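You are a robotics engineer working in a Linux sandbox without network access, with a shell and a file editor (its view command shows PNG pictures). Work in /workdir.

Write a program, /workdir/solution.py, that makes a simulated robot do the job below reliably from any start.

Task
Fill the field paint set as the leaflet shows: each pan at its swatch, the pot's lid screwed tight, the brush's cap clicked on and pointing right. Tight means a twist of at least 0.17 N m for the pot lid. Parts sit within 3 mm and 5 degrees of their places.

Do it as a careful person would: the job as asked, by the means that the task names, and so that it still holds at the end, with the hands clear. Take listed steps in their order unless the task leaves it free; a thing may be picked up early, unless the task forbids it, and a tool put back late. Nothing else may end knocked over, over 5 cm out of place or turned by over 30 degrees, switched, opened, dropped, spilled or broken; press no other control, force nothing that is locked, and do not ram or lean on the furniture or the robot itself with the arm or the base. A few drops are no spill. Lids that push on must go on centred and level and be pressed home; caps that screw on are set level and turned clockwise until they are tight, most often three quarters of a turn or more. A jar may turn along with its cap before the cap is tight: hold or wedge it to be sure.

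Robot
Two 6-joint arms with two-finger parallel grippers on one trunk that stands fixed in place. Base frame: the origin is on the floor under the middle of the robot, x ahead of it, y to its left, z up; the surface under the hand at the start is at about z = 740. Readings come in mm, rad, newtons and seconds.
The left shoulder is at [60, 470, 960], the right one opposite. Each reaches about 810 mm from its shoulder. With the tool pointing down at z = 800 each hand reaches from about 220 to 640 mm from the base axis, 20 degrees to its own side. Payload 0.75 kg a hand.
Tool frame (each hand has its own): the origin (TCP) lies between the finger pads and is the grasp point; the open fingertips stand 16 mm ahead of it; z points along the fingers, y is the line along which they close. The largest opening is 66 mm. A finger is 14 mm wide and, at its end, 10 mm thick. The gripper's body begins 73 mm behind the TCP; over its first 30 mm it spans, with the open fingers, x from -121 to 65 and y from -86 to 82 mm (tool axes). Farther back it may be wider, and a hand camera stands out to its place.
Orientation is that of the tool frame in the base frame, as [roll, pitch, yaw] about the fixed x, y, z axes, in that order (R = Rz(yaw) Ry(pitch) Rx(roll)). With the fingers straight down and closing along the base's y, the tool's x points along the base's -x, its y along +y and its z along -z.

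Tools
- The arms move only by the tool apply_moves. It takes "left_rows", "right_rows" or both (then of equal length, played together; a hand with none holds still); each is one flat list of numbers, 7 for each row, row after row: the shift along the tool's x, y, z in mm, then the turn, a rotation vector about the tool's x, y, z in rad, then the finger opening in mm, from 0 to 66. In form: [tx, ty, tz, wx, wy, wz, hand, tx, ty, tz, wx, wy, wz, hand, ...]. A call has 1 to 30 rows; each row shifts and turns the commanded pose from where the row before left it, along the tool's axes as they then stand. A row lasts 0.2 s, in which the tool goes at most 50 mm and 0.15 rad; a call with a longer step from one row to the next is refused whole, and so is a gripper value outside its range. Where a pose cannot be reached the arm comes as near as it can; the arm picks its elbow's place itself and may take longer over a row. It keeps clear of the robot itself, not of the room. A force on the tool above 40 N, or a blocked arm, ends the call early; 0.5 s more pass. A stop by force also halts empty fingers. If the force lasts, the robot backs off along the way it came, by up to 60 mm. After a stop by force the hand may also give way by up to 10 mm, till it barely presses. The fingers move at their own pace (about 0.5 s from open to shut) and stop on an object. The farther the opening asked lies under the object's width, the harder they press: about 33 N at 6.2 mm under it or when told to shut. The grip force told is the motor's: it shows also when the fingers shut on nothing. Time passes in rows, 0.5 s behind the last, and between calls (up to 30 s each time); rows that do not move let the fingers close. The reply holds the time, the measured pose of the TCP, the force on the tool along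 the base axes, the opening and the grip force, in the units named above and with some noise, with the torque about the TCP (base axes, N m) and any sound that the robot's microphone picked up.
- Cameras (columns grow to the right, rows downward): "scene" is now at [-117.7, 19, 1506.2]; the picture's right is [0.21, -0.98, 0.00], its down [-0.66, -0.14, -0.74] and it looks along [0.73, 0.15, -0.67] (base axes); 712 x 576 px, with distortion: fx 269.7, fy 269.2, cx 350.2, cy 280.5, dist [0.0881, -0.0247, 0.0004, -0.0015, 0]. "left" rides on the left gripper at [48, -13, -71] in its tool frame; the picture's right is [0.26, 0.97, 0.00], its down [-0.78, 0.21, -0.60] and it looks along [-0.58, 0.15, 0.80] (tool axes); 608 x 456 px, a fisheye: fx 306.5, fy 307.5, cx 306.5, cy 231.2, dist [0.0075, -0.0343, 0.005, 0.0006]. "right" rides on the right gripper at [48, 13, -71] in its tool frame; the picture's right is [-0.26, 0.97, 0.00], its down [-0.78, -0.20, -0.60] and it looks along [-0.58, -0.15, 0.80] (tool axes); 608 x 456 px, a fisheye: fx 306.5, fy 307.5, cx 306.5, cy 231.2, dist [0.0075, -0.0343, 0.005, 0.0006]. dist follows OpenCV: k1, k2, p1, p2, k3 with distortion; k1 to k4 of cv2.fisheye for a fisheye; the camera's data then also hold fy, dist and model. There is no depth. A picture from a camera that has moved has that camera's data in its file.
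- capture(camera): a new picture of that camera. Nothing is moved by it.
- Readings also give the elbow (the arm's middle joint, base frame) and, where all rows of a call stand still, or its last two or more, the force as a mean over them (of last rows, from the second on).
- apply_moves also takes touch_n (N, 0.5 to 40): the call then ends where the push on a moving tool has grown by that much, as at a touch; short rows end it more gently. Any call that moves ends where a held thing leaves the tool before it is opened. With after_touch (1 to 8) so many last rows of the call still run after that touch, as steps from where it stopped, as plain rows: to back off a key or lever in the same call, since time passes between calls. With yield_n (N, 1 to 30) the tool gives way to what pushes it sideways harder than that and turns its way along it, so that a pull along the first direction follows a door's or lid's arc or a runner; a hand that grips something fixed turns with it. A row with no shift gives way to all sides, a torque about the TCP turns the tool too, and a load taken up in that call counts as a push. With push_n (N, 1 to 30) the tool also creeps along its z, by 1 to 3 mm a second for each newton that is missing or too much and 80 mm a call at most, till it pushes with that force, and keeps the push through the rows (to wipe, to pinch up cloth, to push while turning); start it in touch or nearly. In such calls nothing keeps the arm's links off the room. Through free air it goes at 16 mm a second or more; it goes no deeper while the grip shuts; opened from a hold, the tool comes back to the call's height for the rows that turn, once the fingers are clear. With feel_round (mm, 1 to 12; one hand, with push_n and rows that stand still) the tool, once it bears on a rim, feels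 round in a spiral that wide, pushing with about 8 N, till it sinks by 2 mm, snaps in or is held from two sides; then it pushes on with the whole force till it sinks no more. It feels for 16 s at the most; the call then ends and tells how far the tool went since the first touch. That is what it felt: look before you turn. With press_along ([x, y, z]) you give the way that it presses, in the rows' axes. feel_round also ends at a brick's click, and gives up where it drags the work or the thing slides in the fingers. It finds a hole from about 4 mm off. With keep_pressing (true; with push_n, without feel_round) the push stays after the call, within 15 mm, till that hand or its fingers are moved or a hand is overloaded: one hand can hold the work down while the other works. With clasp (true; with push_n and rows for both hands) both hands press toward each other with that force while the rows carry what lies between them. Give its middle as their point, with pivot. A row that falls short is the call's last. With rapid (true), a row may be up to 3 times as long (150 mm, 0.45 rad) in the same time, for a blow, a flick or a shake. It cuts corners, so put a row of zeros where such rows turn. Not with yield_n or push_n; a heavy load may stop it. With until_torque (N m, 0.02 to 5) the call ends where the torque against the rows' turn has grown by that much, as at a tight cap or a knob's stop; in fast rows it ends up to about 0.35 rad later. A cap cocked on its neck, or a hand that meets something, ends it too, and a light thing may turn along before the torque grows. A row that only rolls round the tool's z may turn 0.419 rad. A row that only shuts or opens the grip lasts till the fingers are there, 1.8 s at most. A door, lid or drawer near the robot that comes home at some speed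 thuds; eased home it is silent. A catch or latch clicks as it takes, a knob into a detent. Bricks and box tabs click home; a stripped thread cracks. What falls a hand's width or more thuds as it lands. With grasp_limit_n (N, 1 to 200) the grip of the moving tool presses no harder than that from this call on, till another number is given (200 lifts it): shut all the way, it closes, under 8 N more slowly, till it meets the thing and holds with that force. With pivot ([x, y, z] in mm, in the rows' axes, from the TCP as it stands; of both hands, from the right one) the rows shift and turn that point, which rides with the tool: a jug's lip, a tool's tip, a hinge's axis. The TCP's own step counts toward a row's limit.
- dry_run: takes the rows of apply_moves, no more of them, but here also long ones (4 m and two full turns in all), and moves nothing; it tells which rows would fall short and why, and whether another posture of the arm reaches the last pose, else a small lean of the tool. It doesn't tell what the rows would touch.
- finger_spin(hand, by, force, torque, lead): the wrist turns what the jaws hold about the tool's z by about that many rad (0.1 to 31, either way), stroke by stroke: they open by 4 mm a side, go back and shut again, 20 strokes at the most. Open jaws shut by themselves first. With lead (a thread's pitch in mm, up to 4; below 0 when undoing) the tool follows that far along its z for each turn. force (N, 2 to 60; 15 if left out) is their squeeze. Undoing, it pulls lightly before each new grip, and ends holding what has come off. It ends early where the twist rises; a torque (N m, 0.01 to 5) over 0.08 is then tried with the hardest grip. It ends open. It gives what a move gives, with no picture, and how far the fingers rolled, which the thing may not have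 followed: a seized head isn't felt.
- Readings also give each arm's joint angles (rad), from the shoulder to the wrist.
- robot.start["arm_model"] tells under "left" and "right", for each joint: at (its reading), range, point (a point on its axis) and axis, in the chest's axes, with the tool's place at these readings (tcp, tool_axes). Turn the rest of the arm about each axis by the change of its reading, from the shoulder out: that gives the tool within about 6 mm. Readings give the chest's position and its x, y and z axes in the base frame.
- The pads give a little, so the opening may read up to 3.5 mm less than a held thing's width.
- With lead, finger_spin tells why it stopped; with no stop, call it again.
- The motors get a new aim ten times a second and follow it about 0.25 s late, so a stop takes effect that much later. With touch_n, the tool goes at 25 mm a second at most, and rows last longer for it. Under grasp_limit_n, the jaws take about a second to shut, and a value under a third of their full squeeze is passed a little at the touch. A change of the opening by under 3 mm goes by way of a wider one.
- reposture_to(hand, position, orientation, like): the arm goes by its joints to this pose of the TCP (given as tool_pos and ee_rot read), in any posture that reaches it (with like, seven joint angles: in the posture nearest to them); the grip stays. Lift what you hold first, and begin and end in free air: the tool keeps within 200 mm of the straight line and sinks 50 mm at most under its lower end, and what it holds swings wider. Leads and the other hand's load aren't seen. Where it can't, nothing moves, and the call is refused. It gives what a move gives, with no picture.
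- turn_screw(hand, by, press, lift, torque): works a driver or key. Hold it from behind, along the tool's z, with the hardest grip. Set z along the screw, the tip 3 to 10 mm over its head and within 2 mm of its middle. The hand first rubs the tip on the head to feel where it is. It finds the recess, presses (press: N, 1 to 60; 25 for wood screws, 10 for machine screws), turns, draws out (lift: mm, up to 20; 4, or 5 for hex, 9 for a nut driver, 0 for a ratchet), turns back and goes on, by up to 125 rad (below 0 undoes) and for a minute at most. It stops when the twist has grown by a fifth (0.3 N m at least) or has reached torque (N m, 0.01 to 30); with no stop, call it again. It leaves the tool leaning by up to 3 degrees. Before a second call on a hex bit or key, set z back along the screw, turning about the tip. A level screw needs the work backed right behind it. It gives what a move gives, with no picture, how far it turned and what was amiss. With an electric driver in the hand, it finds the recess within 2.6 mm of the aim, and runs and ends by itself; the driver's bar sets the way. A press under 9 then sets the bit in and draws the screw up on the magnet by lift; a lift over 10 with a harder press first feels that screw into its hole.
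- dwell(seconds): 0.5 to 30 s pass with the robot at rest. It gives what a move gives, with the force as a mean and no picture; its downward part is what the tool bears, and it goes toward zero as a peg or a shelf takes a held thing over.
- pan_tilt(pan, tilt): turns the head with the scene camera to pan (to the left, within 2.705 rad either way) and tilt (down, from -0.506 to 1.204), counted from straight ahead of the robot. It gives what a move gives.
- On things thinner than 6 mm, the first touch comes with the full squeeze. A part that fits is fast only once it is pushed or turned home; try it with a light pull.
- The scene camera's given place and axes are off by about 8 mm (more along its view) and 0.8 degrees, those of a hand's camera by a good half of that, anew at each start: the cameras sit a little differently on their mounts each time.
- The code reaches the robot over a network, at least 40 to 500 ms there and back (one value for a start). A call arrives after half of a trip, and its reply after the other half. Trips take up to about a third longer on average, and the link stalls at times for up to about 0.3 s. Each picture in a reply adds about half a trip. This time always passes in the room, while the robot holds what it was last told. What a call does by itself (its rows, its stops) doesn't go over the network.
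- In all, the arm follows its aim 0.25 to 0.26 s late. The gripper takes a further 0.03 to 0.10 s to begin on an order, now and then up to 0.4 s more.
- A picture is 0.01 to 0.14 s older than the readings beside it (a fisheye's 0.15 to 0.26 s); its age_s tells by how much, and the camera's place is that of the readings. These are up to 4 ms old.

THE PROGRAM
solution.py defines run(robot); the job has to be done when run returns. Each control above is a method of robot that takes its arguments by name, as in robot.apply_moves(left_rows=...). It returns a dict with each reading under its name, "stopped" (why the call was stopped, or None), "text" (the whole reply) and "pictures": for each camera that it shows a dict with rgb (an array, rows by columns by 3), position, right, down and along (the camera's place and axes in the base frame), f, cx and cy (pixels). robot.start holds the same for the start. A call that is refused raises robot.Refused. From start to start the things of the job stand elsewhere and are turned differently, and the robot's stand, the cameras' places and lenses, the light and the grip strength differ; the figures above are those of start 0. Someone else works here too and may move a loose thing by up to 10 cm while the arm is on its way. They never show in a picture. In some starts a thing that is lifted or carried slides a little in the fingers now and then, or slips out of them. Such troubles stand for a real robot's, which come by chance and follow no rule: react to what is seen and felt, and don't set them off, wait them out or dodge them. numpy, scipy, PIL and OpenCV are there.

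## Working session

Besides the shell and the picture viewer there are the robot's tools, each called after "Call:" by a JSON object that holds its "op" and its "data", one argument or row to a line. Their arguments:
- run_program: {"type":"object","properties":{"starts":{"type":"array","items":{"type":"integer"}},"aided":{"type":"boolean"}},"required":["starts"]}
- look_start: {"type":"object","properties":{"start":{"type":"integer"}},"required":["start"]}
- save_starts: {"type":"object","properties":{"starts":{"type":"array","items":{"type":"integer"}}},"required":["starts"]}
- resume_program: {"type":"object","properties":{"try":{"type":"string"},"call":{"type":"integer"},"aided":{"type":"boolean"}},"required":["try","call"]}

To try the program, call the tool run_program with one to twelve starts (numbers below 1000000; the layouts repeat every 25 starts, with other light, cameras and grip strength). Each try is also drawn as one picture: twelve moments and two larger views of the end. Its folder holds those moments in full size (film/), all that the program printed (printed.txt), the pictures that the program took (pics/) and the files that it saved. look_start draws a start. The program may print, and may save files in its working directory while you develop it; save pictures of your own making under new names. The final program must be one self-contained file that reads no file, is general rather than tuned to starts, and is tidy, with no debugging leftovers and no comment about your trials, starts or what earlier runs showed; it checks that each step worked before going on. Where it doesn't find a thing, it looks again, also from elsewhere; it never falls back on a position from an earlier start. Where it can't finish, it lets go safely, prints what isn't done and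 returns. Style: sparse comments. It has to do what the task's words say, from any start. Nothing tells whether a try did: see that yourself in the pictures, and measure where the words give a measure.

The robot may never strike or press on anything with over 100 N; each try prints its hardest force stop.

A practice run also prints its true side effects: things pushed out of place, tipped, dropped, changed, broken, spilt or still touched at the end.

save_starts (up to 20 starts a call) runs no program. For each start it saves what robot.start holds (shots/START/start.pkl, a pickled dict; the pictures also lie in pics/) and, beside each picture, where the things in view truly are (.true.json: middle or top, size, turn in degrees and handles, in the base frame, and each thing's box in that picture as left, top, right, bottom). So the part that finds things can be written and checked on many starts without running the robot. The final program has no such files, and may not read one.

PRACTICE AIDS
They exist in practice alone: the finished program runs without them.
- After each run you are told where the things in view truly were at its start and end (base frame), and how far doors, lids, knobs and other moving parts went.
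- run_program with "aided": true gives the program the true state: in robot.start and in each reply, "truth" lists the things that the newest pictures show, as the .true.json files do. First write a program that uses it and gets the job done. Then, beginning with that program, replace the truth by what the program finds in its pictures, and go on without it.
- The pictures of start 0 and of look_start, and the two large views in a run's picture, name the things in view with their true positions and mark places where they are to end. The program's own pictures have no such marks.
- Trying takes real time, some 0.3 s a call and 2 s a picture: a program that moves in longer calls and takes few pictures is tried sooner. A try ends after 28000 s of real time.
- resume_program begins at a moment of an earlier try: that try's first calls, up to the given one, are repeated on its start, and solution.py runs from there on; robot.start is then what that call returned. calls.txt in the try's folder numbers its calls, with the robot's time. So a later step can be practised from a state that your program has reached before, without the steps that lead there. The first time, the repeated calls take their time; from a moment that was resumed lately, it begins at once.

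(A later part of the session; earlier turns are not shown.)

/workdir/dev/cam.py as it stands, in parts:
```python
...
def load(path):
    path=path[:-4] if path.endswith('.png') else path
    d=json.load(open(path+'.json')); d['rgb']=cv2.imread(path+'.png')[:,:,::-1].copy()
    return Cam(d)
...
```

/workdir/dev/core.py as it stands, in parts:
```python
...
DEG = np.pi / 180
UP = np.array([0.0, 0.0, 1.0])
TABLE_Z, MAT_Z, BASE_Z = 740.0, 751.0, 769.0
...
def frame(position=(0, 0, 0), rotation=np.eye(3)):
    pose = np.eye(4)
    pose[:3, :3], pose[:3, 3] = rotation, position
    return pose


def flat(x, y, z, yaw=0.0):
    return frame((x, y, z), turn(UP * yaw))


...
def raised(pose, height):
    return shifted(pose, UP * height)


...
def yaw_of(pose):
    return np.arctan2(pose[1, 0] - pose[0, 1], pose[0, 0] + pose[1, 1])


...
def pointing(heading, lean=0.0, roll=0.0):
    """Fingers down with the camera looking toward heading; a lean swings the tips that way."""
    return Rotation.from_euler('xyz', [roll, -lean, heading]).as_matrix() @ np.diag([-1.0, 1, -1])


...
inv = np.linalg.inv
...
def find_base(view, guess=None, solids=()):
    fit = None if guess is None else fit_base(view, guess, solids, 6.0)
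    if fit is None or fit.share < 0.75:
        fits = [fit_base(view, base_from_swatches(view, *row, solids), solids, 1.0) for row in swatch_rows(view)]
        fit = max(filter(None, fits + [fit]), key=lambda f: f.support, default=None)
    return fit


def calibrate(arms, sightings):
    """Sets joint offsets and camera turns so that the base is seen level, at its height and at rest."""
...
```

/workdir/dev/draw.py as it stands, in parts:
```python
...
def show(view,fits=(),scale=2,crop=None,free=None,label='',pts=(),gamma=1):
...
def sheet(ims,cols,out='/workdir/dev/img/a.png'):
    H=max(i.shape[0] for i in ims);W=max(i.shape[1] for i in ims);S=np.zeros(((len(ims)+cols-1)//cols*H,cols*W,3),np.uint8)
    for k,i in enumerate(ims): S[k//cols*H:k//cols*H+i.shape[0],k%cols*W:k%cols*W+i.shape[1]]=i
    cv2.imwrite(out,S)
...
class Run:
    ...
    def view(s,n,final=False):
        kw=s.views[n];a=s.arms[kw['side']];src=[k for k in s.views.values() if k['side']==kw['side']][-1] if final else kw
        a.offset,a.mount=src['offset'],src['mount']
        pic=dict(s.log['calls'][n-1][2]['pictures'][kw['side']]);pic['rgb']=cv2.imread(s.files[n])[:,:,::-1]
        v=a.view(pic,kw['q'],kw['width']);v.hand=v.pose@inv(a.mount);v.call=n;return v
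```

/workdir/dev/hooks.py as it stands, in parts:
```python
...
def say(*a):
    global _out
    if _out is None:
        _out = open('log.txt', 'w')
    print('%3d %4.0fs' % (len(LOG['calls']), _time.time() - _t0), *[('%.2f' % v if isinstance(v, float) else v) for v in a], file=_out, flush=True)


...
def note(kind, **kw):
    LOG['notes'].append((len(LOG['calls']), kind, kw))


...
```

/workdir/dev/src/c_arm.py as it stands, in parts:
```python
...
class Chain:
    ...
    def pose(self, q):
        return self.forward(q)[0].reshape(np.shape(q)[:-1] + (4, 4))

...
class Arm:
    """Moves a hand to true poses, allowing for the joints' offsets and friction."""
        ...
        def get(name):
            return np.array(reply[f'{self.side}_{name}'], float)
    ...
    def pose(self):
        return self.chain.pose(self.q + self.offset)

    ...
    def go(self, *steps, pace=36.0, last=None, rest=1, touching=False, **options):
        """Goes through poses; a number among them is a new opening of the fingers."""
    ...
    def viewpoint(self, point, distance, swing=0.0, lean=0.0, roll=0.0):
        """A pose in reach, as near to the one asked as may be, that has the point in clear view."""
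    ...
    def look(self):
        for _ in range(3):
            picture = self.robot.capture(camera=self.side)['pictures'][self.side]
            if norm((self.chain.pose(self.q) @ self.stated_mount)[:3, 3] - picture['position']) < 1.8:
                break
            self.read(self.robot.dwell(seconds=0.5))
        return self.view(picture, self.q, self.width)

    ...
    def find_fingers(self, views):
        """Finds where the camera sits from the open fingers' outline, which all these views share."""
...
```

```bash
cd /workdir/dev; cat build.py hooks.py draw.py x1.py x3.py; ls /workdir /workdir/runs
```

```text
import sys,glob,re
src=''.join(open(f).read() for f in sorted(glob.glob('/workdir/dev/src/*.py')))
open('/workdir/dev/core.py','w').write(src)
if len(sys.argv)>1 and sys.argv[1]=='final':
    open('/workdir/solution.py','w').write(''.join(l for l in src.splitlines(True) if not l.rstrip().endswith('#dev')))
elif len(sys.argv)>1:
    open('/workdir/solution.py','w').write(src+'\n\n'+open('/workdir/dev/hooks.py').read()+'\n\n'+open(sys.argv[1]).read())
import pickle as _pickle, time as _time, traceback as _traceback
np.set_printoptions(precision=2, suppress=True, linewidth=200)
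LOG = {'calls': [], 'notes': []}
_t0 = _time.time()
_out = None


def say(*a):
    global _out
    if _out is None:
        _out = open('log.txt', 'w')
    print('%3d %4.0fs' % (len(LOG['calls']), _time.time() - _t0), *[('%.2f' % v if isinstance(v, float) else v) for v in a], file=_out, flush=True)


class Spy:
    def __init__(self, robot):
        self.robot, self.start, self.Refused = robot, robot.start, robot.Refused
        LOG['start'] = self.light(robot.start)

    @staticmethod
    def light(r):
        r = dict(r)
        r['pictures'] = {k: {a: b for a, b in p.items() if a != 'rgb'} for k, p in (r.get('pictures') or {}).items()}
        return r

    def __getattr__(self, name):
        def call(**kw):
            t = _time.time()
            try:
                r = getattr(self.robot, name)(**kw)
            except self.Refused as e:
                say('REFUSED', name, e)
                raise
            LOG['calls'].append((name, kw, self.light(r), _time.time() - t))
            if r.get('stopped'):
                say('STOPPED', name, r['stopped'])
            return r
        return call


def note(kind, **kw):
    LOG['notes'].append((len(LOG['calls']), kind, kw))


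def _arm_note(self, kind, **kw):
    note(kind, side=self.side, q=self.q.copy(), way=self.way.copy(), command=self.command.copy(), offset=self.offset.copy(), force=self.force, **kw)


Arm.note = _arm_note
_look = Arm.look


def _logged_look(self):
    v = _look(self)
    v.call = len(LOG['calls'])
    note('view', side=self.side, q=self.q.copy(), width=self.width, offset=self.offset.copy(), mount=self.mount.copy())
    return v


Arm.look = _logged_look


def logged(f):
    def run(robot):
        try:
            f(Spy(robot))
        except Exception:
            say(_traceback.format_exc())
            print(_traceback.format_exc()[-600:])
        finally:
            say('end')
            _pickle.dump(LOG, open('log.pkl', 'wb'))
    return run
import cv2,numpy as np
from core import *
def show(view,fits=(),scale=2,crop=None,free=None,label='',pts=(),gamma=1):
    im=255*(view.image[:,:,::-1]/255)**gamma
    f=view.free if free is None else free
    im=im.astype(np.uint8).copy()
    x0,y0,x1,y1=crop or (0,0,608,456)
    x0,y0=max(0,int(x0)),max(0,int(y0));x1,y1=min(608,int(x1)),min(456,int(y1))
    im=cv2.resize(im[y0:y1,x0:x1],None,fx=scale,fy=scale,interpolation=cv2.INTER_CUBIC)
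    fm=cv2.resize(f[y0:y1,x0:x1],(im.shape[1],im.shape[0]),interpolation=cv2.INTER_NEAREST)
    cv2.drawContours(im,cv2.findContours(fm,cv2.RETR_LIST,cv2.CHAIN_APPROX_NONE)[0],-1,(255,0,255),1)
    def dot(u,c,r=1.5): cv2.circle(im,tuple((((u-[x0,y0]+0.5)*scale-0.5)*8).round().astype(int).tolist()),int(r*8),c,-1,cv2.LINE_AA,3)
    for fit in fits:
        if fit is None or not hasattr(fit,'edges'): continue
        for u,g in zip(view.project(carry(fit.pose,fit.edges[:,:3])),fit.good): dot(u,(0,200,0) if g else (0,0,255),1.2)
    for p in pts:
        for u in view.project(np.atleast_2d(p)): dot(u,(255,255,0),1.2)
    im=im[::-1,::-1].copy()
    cv2.putText(im,label,(4,14),0,0.5,(0,0,0),3);cv2.putText(im,label,(4,14),0,0.5,(0,255,255),1)
    return im
def around(view,p,r):
    u=view.project(np.array(p,float));u=np.clip(u,r,[608-r,456-r]);return (u[0]-r,u[1]-r,u[0]+r,u[1]+r)
def sheet(ims,cols,out='/workdir/dev/img/a.png'):
    H=max(i.shape[0] for i in ims);W=max(i.shape[1] for i in ims);S=np.zeros(((len(ims)+cols-1)//cols*H,cols*W,3),np.uint8)
    for k,i in enumerate(ims): S[k//cols*H:k//cols*H+i.shape[0],k%cols*W:k%cols*W+i.shape[1]]=i
    cv2.imwrite(out,S)
np.set_printoptions(precision=2,suppress=True,linewidth=170)
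import pickle,glob
class Run:
    def __init__(s,name):
        s.dir=sorted(glob.glob(f'/workdir/runs/{name}*'))[0];s.log=pickle.load(open(s.dir+'/log.pkl','rb'));s.start=s.log['start']
        s.arms={h:Arm(s,h) for h in('left','right')}
        s.views={n:kw for n,k,kw in s.log['notes'] if k=='view'}
        F=sorted((f for f in glob.glob(s.dir+'/pics/*.png') if not f.split('/')[-1].startswith('000')),key=lambda f:int(f.split('/')[-1].split('_')[0]))
        s.files=dict(zip([i+1 for i,c in enumerate(s.log['calls']) if c[0]=='capture'],F))
    def notes(s,kind): return [(n,kw) for n,k,kw in s.log['notes'] if k==kind]
    def view(s,n,final=False):
        kw=s.views[n];a=s.arms[kw['side']];src=[k for k in s.views.values() if k['side']==kw['side']][-1] if final else kw
        a.offset,a.mount=src['offset'],src['mount']
        pic=dict(s.log['calls'][n-1][2]['pictures'][kw['side']]);pic['rgb']=cv2.imread(s.files[n])[:,:,::-1]
        v=a.view(pic,kw['q'],kw['width']);v.hand=v.pose@inv(a.mount);v.call=n;return v
def setup(robot):
    arms=[Arm(robot,h) for h in('left','right')]
    park={a.side:frame((300,s*420,930),pointing(0)) for a,s in zip(arms,(1,-1))}
    for a in arms:
        a.go(park[a.side]); t=a.chain.pose(a.q)@inv(TIP)
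    for a in arms:
        t=park[a.side]@inv(TIP)
        a.read(robot.reposture_to(hand=a.side,position=t[:3,3].tolist(),orientation=Rotation.from_matrix(t[:3,:3]).as_euler('xyz').tolist()))
        say('believed cmd',a.command[:3,3],'q now',a.chain.pose(a.q)[:3,3]);a.command=park[a.side].copy();a.way[:]=0
    base=None;S=[];allv=[]
    for a,s in zip(arms,(1,-1)):
        V=[]
        for swing,lean,roll,d in((0,0,0,260),(50,10,10,210),(-50,15,-10,210),(0,25,0,170),(20,-5,-15,190)):
            p=np.array([370,0,BASE_Z]) if base is None else base[:3,3]
            a.go(a.viewpoint(p+(0,s*20,0),d,swing*s*DEG,lean*DEG,roll*s*DEG),rest=2);v=a.look();V.append(v)
            if base is None:
                f=find_base(v);base=f and f.pose
        f=a.find_fingers(V);say('fingers',f.share,f.pose[:3,3])
        for v in V:
            v=a.view(v.picture,v.q,v.width);f=find_base(v,base)
            say('base',f and (f.count,round(float(f.share),2),f.pose[:3,3]))
            if f: S.append((a,v.q,inv(v.pose)@f.pose))
        r=calibrate(arms,S);say('calib',a.offset/DEG,np.abs(r).max())
        base=a.chain.pose(S[-1][1]+a.offset)@a.mount@S[-1][2];say('base',base[:3,3],yaw_of(base)/DEG)
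        for p in((540,s*70,760),(500,s*250,760),(340,s*240,760)):
            a.go(a.viewpoint(np.array(p,float),230),rest=2);V.append(a.look())
        allv+=V
        a.go(park[a.side])
    pans=[Pan(c) for c in HUES]
    for v in allv:
        v=v.arm.view(v.picture,v.q,v.width);m=paint_masks(v.image)
        for p in pans:
            for g in p.guesses(v,m):
                f=p.fit(v,g,(3,3,1,.01,.01,.2));d=norm(v.eye-g[:3,3])
                if f.share>0.7 and g[0,3]<680 and (p.pose is None or d<p.d): p.pose,p.d=f.pose,d
    for p in pans: say(p.name,p.pose is not None and (p.pose[:3,3],yaw_of(p.pose)/DEG))
    return arms,park,flat(*base[:2,3],BASE_Z,yaw_of(base)),pans

def grips(lean,tip=-1.0):
    return [frame((0,0,tip),pointing(h,lean)) for h in(0,np.pi)]

@logged
def run(robot):
    arms,park,base,pans=setup(robot)
    done=0;solids=[]
    for p in pans:
        if p.pose is None or done>=4: continue
        x,y=HOLLOWS[p.name][:2];plan=None
        for lean in (0,10,20,28,35):
            for a in arms:
                for g in grips(lean*DEG,-1+5*np.sin(lean*DEG)):
                    for flip in(0,np.pi):
                        slot=flat(x,y,1.5,flip);P=flat(*p.pose[:2,3],MAT_Z+6.5,yaw_of(p.pose))
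                        if plan is None and a.reaches(P@g,raised(P@g,40),base@slot@g,raised(base@slot@g,40)): plan=(a,g,slot,lean)
        if plan is None: continue
        a,g,slot,lean=plan;say('----',p.name,a.side,lean)
        a.go(44,raised(P@g,90),raised(P@g,30),rest=2);v=a.look()
        G=list(p.guesses(v,paint_masks(v.image)))
        G=[q for q in G if apart(q,P)<15]
        if not G: say('lost');a.go(raised(P@g,90),park[a.side]);continue
        q=G[0]
        if abs(wrap(yaw_of(q)-yaw_of(P)))>1.6: q=q@flat(0,0,0,np.pi)
        f=p.fit(v,q,(3,3,1,.01,.01,.2));say('close',f.share,f.pose[:3,3],P[:3,3]);note('pan',pose=f.pose,colour=p.colour)
        P=flat(*f.pose[:2,3],MAT_Z+6.5,yaw_of(f.pose))
        a.go(P@g,pace=10,rest=2);say('at grasp',a.pose[:3,3]-(P@g)[:3,3],rotvec(a.pose@inv(P@g))/DEG,a.force)
        v=a.look();f=p.fit(v,P,(3,3,1,.01,.01,.2));note('pan',pose=f.pose,colour=p.colour);say('again',f.share,f.pose[:3,3])
        a.go(23,rest=2);say('w',a.width,a.reply[a.side+'_gripper_force'],a.force)
        held=inv(a.pose)@f.pose;held[1,3]=0
        v=a.look();f=p.fit(v,a.pose@held,(2,.3,1,.02,.05,.05));note('pan',pose=f.pose,colour=p.colour);held=inv(a.pose)@f.pose;say('held',f.share,held[:3,3],rotvec(held@g)/DEG)
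        T=base@slot
        a.go(raised(P@g,45),raised(T@inv(held),45),raised(T@inv(held),17),last=10,rest=2)
        for h in (8,):
            v=a.look();f=p.fit(v,a.pose@held,(2,.3,1,.02,.05,.05));note('pan',pose=f.pose,colour=p.colour);held=inv(a.pose)@f.pose;say('held',f.share,held[:3,3],rotvec(held@g)/DEG)
            b=find_base(v,base,solids+[carry(inv(base)@f.pose,corners(p.size))]);say('base',b and (b.count,b.share,b.pose[:3,3]))
            if b: base=b.pose
            T=base@slot;e=inv(T)@f.pose;say('rel',e[:3,3],rotvec(e)/DEG)
            a.go(raised(T@inv(held),h),pace=4,rest=2)
        v=a.look();f=p.fit(v,a.pose@held,(2,.3,1,.02,.05,.05));note('pan',pose=f.pose,colour=p.colour);held=inv(a.pose)@f.pose
        b=find_base(v,base,solids+[carry(inv(base)@f.pose,corners(p.size))])
        if b: base=b.pose
        T=base@slot;e=inv(T)@f.pose;say('rel',e[:3,3],rotvec(e)/DEG,a.force)
        a.go(raised(T@inv(held),2),pace=3,rest=2);e=inv(T)@a.pose@held;say('down',e[:3,3],rotvec(e)/DEG,a.force)
        v=a.look();f=p.fit(v,a.pose@held,(2,.3,1,.02,.05,.05));note('pan',pose=f.pose,colour=p.colour)
        b=find_base(v,base,solids+[carry(inv(base)@f.pose,corners(p.size))])
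        if b: base=b.pose
        T=base@slot;e=inv(T)@f.pose;say('rel',e[:3,3],rotvec(e)/DEG,a.force)
        if e[2,3]>3.5:
            down=(a.pose[:3,:3].T@-UP).tolist()
            a.play([[0.]*6+[a.opening]]*3,push_n=8,feel_round=3,press_along=down);say(a.reply['text']);e=inv(T)@a.pose@held;say('felt',e[:3,3],rotvec(e)/DEG,a.force)
            v=a.look();f=p.fit(v,a.pose@held,(2,.3,1,.02,.05,.05));note('pan',pose=f.pose,colour=p.colour)
            b=find_base(v,base,solids+[carry(inv(base)@f.pose,corners(p.size))])
            if b: base=b.pose
            T=base@slot;e=inv(T)@f.pose;say('rel',e[:3,3],rotvec(e)/DEG,a.force,base[:3,3])
            a.way[:]=0;a.command=a.chain.pose(a.q+a.lag(a.q,a.way))
        a.go(38,raised(a.pose,30),pace=15,rest=2);v=a.look();f=p.fit(v,T,(2,2,2,.1,.1,.1));note('pan',pose=f.pose,colour=p.colour)
        solids.append(carry(slot,corners(p.size)));b=find_base(v,base,solids)
        if b: base=b.pose
        e=inv(base@slot)@f.pose;say('FINAL',f.share,e[:3,3],rotvec(e)/DEG)
        a.go(raised(a.pose,60),park[a.side]);done+=1
exec(open('/workdir/dev/x1.py').read().split('def grips')[0].replace("""    for a in arms:
        t=park[a.side]@inv(TIP)
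        a.read""","""    for a in []:
        t=park[a.side]@inv(TIP)
        a.read""").replace("for p in((540,s*70,760),(500,s*250,760),(340,s*240,760)):","for p in((520,s*70,760),):"))
def grips(lean,tip=-1.0):
    return [frame((s*3.5*np.tan(lean),0,tip+5*np.sin(lean)),pointing(h,lean)) for h,s in((0,1),(np.pi,-1))]
def cornered(sx,sy,al,be,inset,z):
    R=turn((-sy*be,sx*al,0));c=np.array([sx*9.5,sy*15,-6.5])
    return frame(np.array([sx*(9.9-inset[0]),sy*(15.4-inset[1]),z])-R@c,R)
@logged
def run(robot):
    arms,park,base,pans=setup(robot)
    plans=[]
    for p in pans:
        if p.pose is None: continue
        P=flat(*p.pose[:2,3],MAT_Z+6.5,yaw_of(p.pose))
        for lean in (0,10,20,30):
            for a in arms:
                for g in grips(lean*DEG):
                    if a.reaches(P@g,raised(P@g,40)): plans.append((lean,a,g,p,P))
    lean,a,g,p,P=min(plans,key=lambda t:t[0]);say(p.name,a.side,lean)
    sgn=1 if a.side=='left' else -1
    def measure(tag,guess,spread,S=None,corner=None):
        nonlocal base
        v=a.look();f=p.fit(v,guess,spread,free=v.lit);note('pan',pose=f.pose,colour=p.colour)
        b=find_base(v,base,[carry(inv(base)@f.pose,corners(p.size))]) if S is not None else None
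        old=base
        if b: base=b.pose
        if S is not None:
            e=inv(base@S)@f.pose
            say('  ',tag,round(float(f.share),2),b and round(float(b.share),2),'rel',e[:3,3],rotvec(e)/DEG,'corner gap',None if corner is None else (np.array([9.9,15.4,0])-carry(e,corner)*np.r_[np.sign(corner[:2]),-1]),'base moved',(inv(old@S)@base@S)[:3,3],'F',a.force)
        return f
    a.go(42,raised(P@g,90),raised(P@g,30));f=measure('',P,(3,3,1,.01,.01,.2));P=flat(*f.pose[:2,3],MAT_Z+6.5,yaw_of(f.pose))
    rng=np.random.default_rng(0)
    for trial in range(9):
        a.go(raised(P@g,3),pace=10);e1=a.pose[2,3]-(P@g)[2,3]
        if e1>1: a.go(P@g,pace=4)
        say('at grasp',e1,a.pose[:3,3]-(P@g)[:3,3])
        a.go(23,rest=1);held=inv(a.pose)@P;held[1,3]=0
        i=(0,1,2,1,0,2,1,3,2)[trial];i=i if sgn>0 else 8-i
        al,be=((8,5),(8,5),(11,7),(6,4))[trial%4];al*=DEG;be*=DEG
        S=flat(SWATCHES[i,0],34,0);sx=-sgn;sy=(1,-1)[trial%2]
        if (inv(base@S)@a.pose)[0,0]*sgn>0 and trial==0 or trial==0 and not a.reaches(base@S@cornered(sx,sy,al,be,(2,2),0)@inv(held)):
            if a.reaches(base@S@flat(0,0,0,np.pi)@cornered(-sx,-sy,al,be,(2,2),0)@inv(held)): held=held@flat(0,0,0,np.pi);g=flat(0,0,0,np.pi)@g
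        def H(inset,z): return base@S@cornered(sx,sy,al,be,inset,z)@inv(held)
        if not a.reaches(H((2,2),0),H((2,2),30)):
            sx=-sx
            S=flat(SWATCHES[0 if sgn>0 else 8,0],34,0);sx=-sgn
        c=np.array([sx*9.5,sy*15,-6.5]);say('trial',trial,i,al/DEG,be/DEG,sx,sy,'w',a.width)
        a.go(raised(a.pose,40 if trial==0 else 22),*([H((2,2),30)] if trial==0 else []),H((2,2.5),9),last=12)
        f=measure('hover',a.pose@held,(2,1,1.5,.02,.05,.05),S,c);held=inv(a.pose)@f.pose
        a.go(H((2,2.5),-2.5),pace=4,touching=True)
        measure('touch',a.pose@held,(1,1,1,.02,.05,.05),S,c)
        a.go(H((-1.2,-1.2),-4.5),pace=1.5,touching=True)
        f=measure('slide',a.pose@held,(1,1,1,.02,.05,.05),S,c)
        a.go(38,raised(a.pose,22),pace=12)
        f=measure('FINAL',f.pose,(2,2,3,.1,.1,.1),S)
        P=flat(*f.pose[:3,3],yaw_of(f.pose))
    a.go(raised(a.pose,60),park[a.side])
/workdir:
dev
pics
runs
shots
solution.py
start0

/workdir/runs:
002_start1
004_start0
005_start0
006_start1
006_start2
007_start1
008_start1
009_start1
010_start9
011_start2
011_start3
011_start5
012_start20
012_start9
```

```bash
cd /workdir/runs/012_start9; sed -n 1,200p log.txt | grep -v '^ *[0-9]* *[0-9]*s base (' | cut -c1-230 | sed -n 15,45p; ls; sed -n 38,56p calls.txt | cut -c1-200
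```

```text
 33   86s brown pan (array([475.59, -16.78, 756.39]), np.float64(95.00563024739724))
 33   86s orange pan right 0
 37   96s at grasp 3.31 [-0.45 -1.23 -1.43]
 38   99s trial 0 8 8.00 5.00 1 1 w 28.60
 41  111s    hover 0.98 0.98 rel [ 0.64  0.62 17.22] [-4.41  6.5   0.67] corner gap [0.8  0.26 8.56] base moved [ 0.73 -0.86 -0.49] F [0.4 0.5 1.8]
 43  115s    touch 0.98 0.98 rel [-0.5  -1.12  5.88] [-4.86  7.9   0.31] corner gap [ 2.05  2.13 -3.1 ] base moved [-0.27  0.02  0.16] F [0.1 0.2 1.2]
 45  122s    slide 0.98 0.98 rel [0.56 0.13 5.17] [-5.13  8.13  0.26] corner gap [ 1.02  0.92 -3.91] base moved [ 0.14  0.08 -0.15] F [-7.1 -3.8  5.1]
 47  128s    FINAL 0.60 0.99 rel [-1.21 -2.43  4.59] [-3.4   4.78 -1.11] corner gap None base moved [-0.03  4.31 -0.05] F [-0.3 -0.6 -2. ]
 49  132s at grasp 3.72 [2.   0.12 0.9 ]
 50  135s trial 1 7 8.00 5.00 1 -1 w 22.70
 52  141s    hover 0.03 0.95 rel [-3.02  2.12 22.19] [5.33 8.2  1.26] corner gap [ 4.22  3.45 13.03] base moved [ 0.16  0.19 -0.02] F [3.3 2.9 0. ]
 54  148s    touch 0.18 0.93 rel [-11.3    0.38   5.7 ] [4.88 9.52 1.63] corner gap [12.59  1.71 -3.55] base moved [ 7.29 -0.59  0.25] F [1.2 3.  1.4]
 56  156s    slide 0.20 None rel [-1.06 -2.22  5.52] [4.83 9.14 0.27] corner gap [ 2.64 -1.11 -3.64] base moved [ 0. -0.  0.] F [ 2.   4.5 -0.8]
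 58  161s    FINAL 0.48 0.97 rel [-12.42   1.31   5.21] [ 5.75  6.69 -1.03] corner gap None base moved [11.3  -2.77 -0.36] F [-0.4  0.6 -2.4]
 60  163s at grasp 1.62 [0.3  1.6  0.18]
 61  164s trial 2 6 11.00 7.00 1 1 w 22.70
 63  168s    hover 0.03 0.93 rel [-0.62 -1.82 18.56] [-6.78 10.76  1.19] corner gap [2.86 3.01 8.71] base moved [ 0.02 -0.02  0.  ] F [0.3 0.5 1.8]
 65  172s    touch 0.03 0.92 rel [ 0.3  -0.75  7.44] [-7.13 11.19  0.13] corner gap [ 1.75  2.16 -2.57] base moved [-0.27 -0.02  0.07] F [ 0.7 -0.6 12.5]
 67  177s    slide 0.03 0.93 rel [ 0.26 -0.65  7.58] [-7.1  11.25  0.06] corner gap [ 1.78  2.07 -2.43] base moved [-0.2   0.32 -0.02] F [-7.4 -4.1  7.1]
 69  182s    FINAL 0.00 0.91 rel [ -0.42 -11.06   7.26] [-7.07 11.26 -1.07] corner gap None base moved [ 0.46 10.42  0.34] F [-0.1 -1.4 -2.4]
 71  184s at grasp 2.93 [-0.32  0.29 -0.14]
 72  185s trial 3 7 6.00 4.00 1 -1 w 22.90
 74  189s    hover 0.02 0.98 rel [-0.76  1.84 18.47] [ 4.08  6.27 -0.43] corner gap [2.1  2.71 9.93] base moved [ 0.12 -0.05 -0.21] F [ 3.2  3.7 -1.8]
 76  194s    touch 0.00 0.99 rel [-6.57  2.99 14.66] [5.29 7.08 0.1 ] corner gap [7.9  4.12 5.68] base moved [-0.29  0.03 -0.69] F [0.7 2.6 9.4]
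 78  202s    slide 0.20 0.98 rel [-8.34  3.65 13.6 ] [5.45 6.42 1.65] corner gap [9.19 5.06 4.68] base moved [ 0.92 -0.14  0.73] F [ 2.5  4.6 18.5]
 80  207s    FINAL 0.38 0.98 rel [-7.44  2.66 15.46] [2.14 4.61 0.39] corner gap None base moved [ 0.49 -0.62 -0.13] F [-0.3 -0.6 -2.6]
 82  210s at grasp 2.87 [-1.2   0.47 -0.53]
 83  211s trial 4 8 8.00 5.00 1 1 w 22.50
 85  214s    hover 0.35 0.94 rel [-1.31 -0.84 19.98] [-4.61  6.21 -2.74] corner gap [ 1.84  2.3  11.29] base moved [0.09 0.15 0.19] F [ 3.8  3.1 -1.1]
 87  219s    touch 0.02 0.96 rel [-2.07 -0.3   7.03] [-5.07  7.61 -0.52] corner gap [ 3.37  1.47 -1.97] base moved [-0.06 -0.28 -0.24] F [1.  0.5 1.6]
 89  226s    slide 0.02 0.96 rel [-0.73 -0.08  5.83] [-5.21  7.87 -0.21] corner gap [ 2.14  1.22 -3.24] base moved [ 0.02  0.09 -0.06] F [-2.7  1.7  6.1]
calls.txt
film
film.png
log.pkl
log.txt
pics
printed.txt
solution.py
38 75.5 s apply_moves
39 82.3 s apply_moves
40 84.0 s apply_moves
41 84.1 s capture
42 86.3 s apply_moves
43 86.3 s capture
44 88.7 s apply_moves
45 88.8 s capture
46 91.2 s apply_moves
47 91.3 s capture
48 93.3 s apply_moves
49 94.5 s apply_moves
50 95.7 s apply_moves
51 98.1 s apply_moves
52 98.2 s capture
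53 100.6 s apply_moves
54 100.7 s capture
55 104.3 s apply_moves
56 104.3 s capture
```

```bash
cd /workdir/dev; cat > v1.py <<'E'
from draw import *
R=Run('012_start9')
ims=[]
for n in (43,45,47,52):
    v=R.view(n)
    ims.append(show(v,scale=1.5,crop=(100,100,560,456),label=str(n)))
sheet(ims,2)
E
python v1.py
```

```text
(no output)
```

View /workdir/dev/img/a.png

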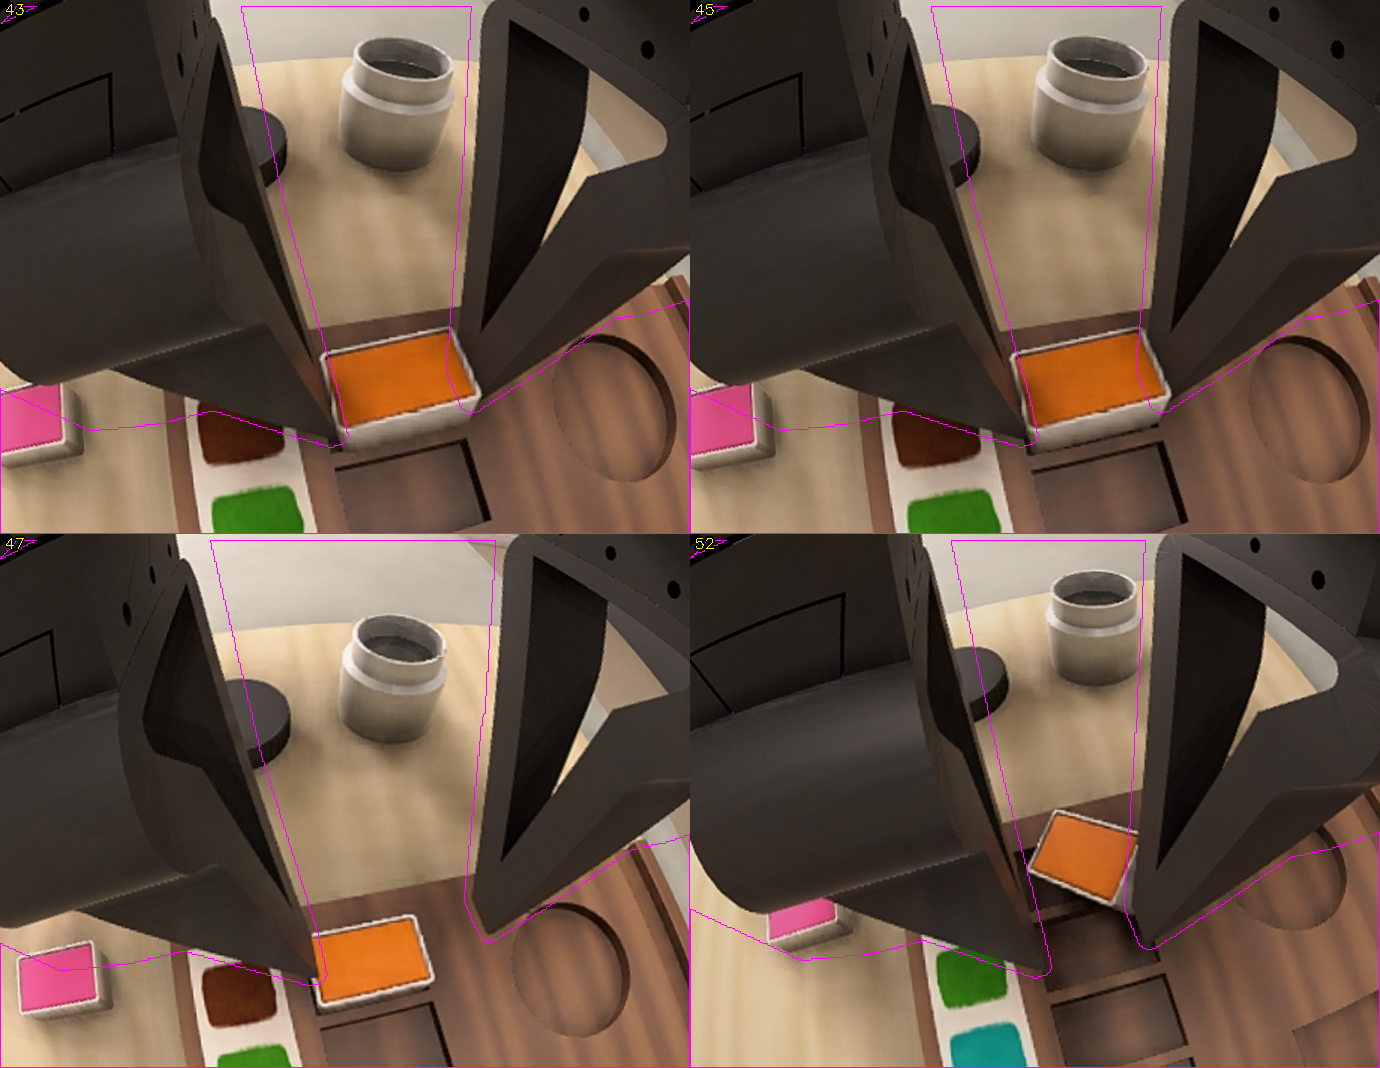

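```bash
cd /workdir; python - <<'E'
import json,glob
for f in glob.glob('shots/1/pics/*scene*.true.json'):
    d=json.load(open(f))
    for t in (d if isinstance(d,list) else d.get('things',d)):
        if 'pan' not in str(t.get('name','')) or 'red' in t['name']: print(t)
E
cat dev/truth.py; cat runs/012_start9/printed.txt | tail -5
```

```text
{'name': 'paint set base', 'centre': [390.0, -10.0, 760.0], 'size': [226.0, 170.0, 18.0], 'yaw': -90.0, 'tilt': 0, 'foot_top_z': [751.0, 769.0], 'box': [269, 250, 364, 319]}
{'name': 'red full pan', 'centre': [587.0, 82.0, 757.0], 'size': [19.0, 30.0, 13.0], 'yaw': -74.0, 'tilt': 0, 'foot_top_z': [751.0, 764.0], 'box': [271, 228, 281, 239]}
{'name': 'mixing plate', 'centre': [547.0, 215.0, 758.0], 'size': [85.0, 48.0, 14.0], 'yaw': 85.0, 'tilt': 0, 'foot_top_z': [751.0, 765.0], 'box': [211, 241, 245, 259]}
{'name': 'grey eraser', 'centre': [540.0, -267.0, 758.0], 'size': [24.0, 36.0, 14.0], 'yaw': 165.0, 'tilt': 0, 'foot_top_z': [751.0, 765.0], 'box': [389, 224, 402, 233]}
{'name': 'water pot', 'centre': [319.0, -225.0, 771.0], 'size': [42.0, 42.0, 40.0], 'yaw': 109.0, 'tilt': 0, 'foot_top_z': [751.0, 791.0], 'box': [394, 279, 411, 300]}
{'name': 'pocket brush', 'centre': [378.0, 149.0, 765.0], 'size': [12.0, 12.0, 116.0], 'yaw': -90.0, 'tilt': 90, 'foot_top_z': [758.0, 772.0], 'box': [251, 277, 256, 315]}
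{'name': 'pot lid', 'centre': [414.0, -255.0, 757.0], 'size': [44.0, 44.0, 12.0], 'yaw': -45.0, 'tilt': 0, 'foot_top_z': [751.0, 763.0], 'box': [394, 255, 411, 270]}
{'name': 'brush cap', 'centre': [372.0, 214.0, 765.0], 'size': [12.0, 12.0, 54.0], 'yaw': -90.0, 'tilt': 90, 'foot_top_z': [758.0, 772.0], 'box': [223, 291, 229, 312]}
import json,glob,pickle
def truth(s):
    th={}
    for f in glob.glob(f'/workdir/shots/{s}/pics/*.true.json'):
        for t in json.load(open(f))['things']:
            th[t['name']]=t
    return th
if __name__=='__main__':
  for s in range(25):
    th=truth(s)
    f=lambda n:(lambda t:f"{t['centre'][0]:.0f},{t['centre'][1]:.0f} y{t['yaw']:.0f}"+(f" T{t['tilt']}" if t['tilt'] not in(0,90) else ''))(th[n]) if n in th else '?'
    print(s,len(th),'|'.join(n.split()[-1]+' '+f(n) for n in ['paint set base','mixing plate','grey eraser','water pot','pot lid','pocket brush','brush cap']))
    odd=[(n,t['centre'],t['tilt']) for n,t in th.items() if 'pan' in n and (t['tilt']!=0 or t['centre'][2]!=757)]
    if odd: print('    ',odd)
    P=[t['centre'] for n,t in th.items() if 'pan' in n]
    import numpy as np
    P=np.array(P); D=np.linalg.norm(P[:,None]-P[None],axis=2)+np.eye(len(P))*999
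    print('      pans x',P[:,0].min(),P[:,0].max(),'y',P[:,1].min(),P[:,1].max(),'mind',D.min().round())
```

```bash
cd /workdir/dev; python truth.py | grep -v pans
```

```text
0 16 base 390,81 y-94|plate 375,401 y130 T7|eraser 576,-49 y-95|pot 373,-153 y171|lid 457,-166 y62|brush 390,241 y-94|cap 389,306 y-94
1 16 base 390,-10 y-90|plate 547,215 y85|eraser 540,-267 y165|pot 319,-225 y109|lid 414,-255 y-45|brush 378,149 y-90|cap 372,214 y-90
2 16 base 391,-69 y-92|plate 508,234 y131 T9|eraser 539,-351 y147|pot 290,-306 y116|lid 435,-241 y49|brush 384,91 y-92|cap 381,156 y-92
3 16 base 384,-23 y-92|plate 484,262 y34 T12|eraser 538,-306 y-22|pot 317,-202 y-8|lid 385,-192 y-2|brush 379,137 y-92|cap 375,202 y-92
4 16 base 349,-88 y94|plate 417,259 y145 T10|eraser 575,45 y-163|pot 350,-279 y-38|lid 451,-240 y-88|brush 362,117 y-88|cap 354,182 y-88
5 16 base 389,57 y-91|plate 471,331 y117|eraser 394,-232 y-146 T23|pot 337,-185 y163|lid 439,-131 y-105|brush 380,216 y-91|cap 375,281 y-91
6 16 base 376,-7 y-89|plate 383,315 y-58 T7|eraser 320,-279 y78|pot 344,-208 y-89|lid 429,-234 y0|brush 361,152 y-89|cap 354,217 y-89
7 16 base 371,-6 y-89|plate 538,240 y12|eraser 557,-256 y171|pot 310,-183 y129|lid 437,-253 y-133|brush 356,153 y-89|cap 349,217 y-89
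8 16 base 340,-60 y-90|plate 434,242 y-170 T12|eraser 369,-349 y45 T23|pot 282,-253 y-8|lid 441,-278 y2|brush 328,99 y-90|cap 322,164 y-90
9 16 base 340,-71 y-89|plate 559,171 y-38|eraser 479,-311 y14|pot 345,-275 y45|lid 409,-270 y-89|brush 325,88 y-89|cap 318,153 y-89
10 16 base 388,-30 y-88|plate 401,262 y36 T12|eraser 533,-220 y-22|pot 375,-265 y104|lid 448,-186 y-164|brush 372,129 y-88|cap 364,194 y-88
11 16 base 390,-10 y-90|plate 335,303 y129 T8|eraser 302,-229 y-84|pot 371,-194 y-93|lid 434,-257 y-158|brush 378,149 y-90|cap 372,214 y-90
12 16 base 340,-60 y-90|plate 557,131 y-83|eraser 464,-181 y148|pot 241,-249 y14|lid 443,-302 y-49|brush 328,99 y-90|cap 322,164 y-90
13 16 base 340,-60 y-90|plate 411,168 y-45|eraser 521,-361 y172|pot 347,-272 y81|lid 455,-286 y-106|brush 328,99 y-90|cap 322,164 y-90
14 16 base 381,-5 y-92|plate 505,265 y163|eraser 523,-225 y-77|pot 311,-223 y-2|lid 406,-248 y13|brush 375,155 y-92|cap 372,220 y-92
15 16 base 391,-34 y-94|plate 562,228 y90|eraser 438,-334 y100 T29|pot 394,-191 y-168|lid 473,-200 y82|brush 390,126 y-94|cap 389,191 y-94
16 16 base 390,-10 y-90|plate 452,261 y110|eraser 282,-223 y107 T25|pot 347,-252 y85|lid 461,-259 y118|brush 378,149 y-90|cap 372,214 y-90
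17 16 base 387,-15 y-89|plate 584,262 y66|eraser 377,-216 y-161|pot 305,-197 y-159|lid 442,-261 y-159|brush 372,144 y-89|cap 365,209 y-89
18 16 base 391,-15 y-93|plate 560,282 y-54 T9|eraser 600,-227 y174|pot 363,-236 y64|lid 464,-232 y0|brush 386,145 y-93|cap 384,210 y-93
19 16 base 340,-60 y-90|plate 519,231 y-138 T11|eraser 589,-270 y-161|pot 310,-211 y177|lid 443,-280 y111|brush 328,99 y-90|cap 322,164 y-90
20 16 base 342,22 y-89|plate 417,289 y143|eraser 419,-265 y-26 T25|pot 323,-146 y14|lid 413,-141 y-83|brush 328,181 y-89|cap 321,246 y-89
21 16 base 374,-57 y-91|plate 329,261 y-126 T7|eraser 602,-165 y165|pot 353,-275 y-170|lid 442,-302 y72|brush 364,102 y-91|cap 359,167 y-91
22 16 base 385,-24 y-90|plate 495,248 y-141|eraser 611,-301 y-43|pot 302,-225 y-71|lid 450,-224 y-90|brush 373,136 y-90|cap 367,201 y-90
23 16 base 384,-31 y-88|plate 525,158 y-179|eraser 541,-315 y48 T23|pot 294,-272 y29|lid 440,-274 y67|brush 366,127 y-88|cap 357,192 y-88
24 16 base 390,40 y-90|plate 530,223 y116|eraser 607,-160 y-14|pot 354,-186 y-156|lid 481,-192 y-176|brush 378,199 y-90|cap 372,264 y-90
```

```bash
cd /workdir/dev; cat > x4.py <<'E'
def calib(robot):
    arms=[Arm(robot,h) for h in('left','right')]
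    park={a.side:frame((300,s*420,930),pointing(0)) for a,s in zip(arms,(1,-1))}
    arms[1].go(park['right'])
    base=None;S=[]
    for a,s in zip(arms,(1,-1)):
        V=[]
        for swing,lean,roll,d in((0,0,0,260),(50,10,10,210),(-50,15,-10,210),(0,25,0,170),(20,-5,-15,190)):
            p=np.array([370,0,BASE_Z]) if base is None else base[:3,3]
            a.go(a.viewpoint(p+(0,s*20,0),d,swing*s*DEG,lean*DEG,roll*s*DEG),rest=2);v=a.look();V.append(v)
            if base is None:
                f=find_base(v);base=f and f.pose
        f=a.find_fingers(V);say('fingers',f.share,f.pose[:3,3])
        for v in V:
            v=a.view(v.picture,v.q,v.width);f=find_base(v,base)
            if f: S.append((a,v.q,inv(v.pose)@f.pose))
        r=calibrate(arms,S);say('calib',len(S),a.offset/DEG,np.abs(r).max())
        base=a.chain.pose(S[-1][1]+a.offset)@a.mount@S[-1][2];say('base',base[:3,3],yaw_of(base)/DEG)
        yield a,s,arms,park,flat(*base[:2,3],BASE_Z,yaw_of(base))
        a.go(park[a.side])
def things(robot):
    T=robot.start['truth'];T=T['things'] if isinstance(T,dict) else T
    return {t['name']:t for t in T}
@logged
def run(robot):
    T=things(robot);note('truth',T=T)
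    for a,s,arms,park,base in calib(robot):
        for p in((540,s*70,760),(510,s*260,760),(350,s*250,760)):
            a.go(a.viewpoint(np.array(p,float),230),rest=2);a.look();note('what',name='survey')
        for n in (('mixing plate','pocket brush','brush cap') if s>0 else ('grey eraser','water pot','pot lid')):
            p=np.array(T[n]['centre'],float)
            try:
                if 'brush' in n: a.go(frame(p+(0,0,45),pointing(yaw_of(base)+(np.pi if base[1,0]>0 else 0),0)),rest=2)
                else: a.go(a.viewpoint(p+UP*(15 if 'water' in n else 0),145),rest=2)
                a.look();note('what',name=n)
                a.go(raised(a.pose,30))
            except Trouble as e: say(e)
E
python build.py x4.py
```

```text
(no output)
```

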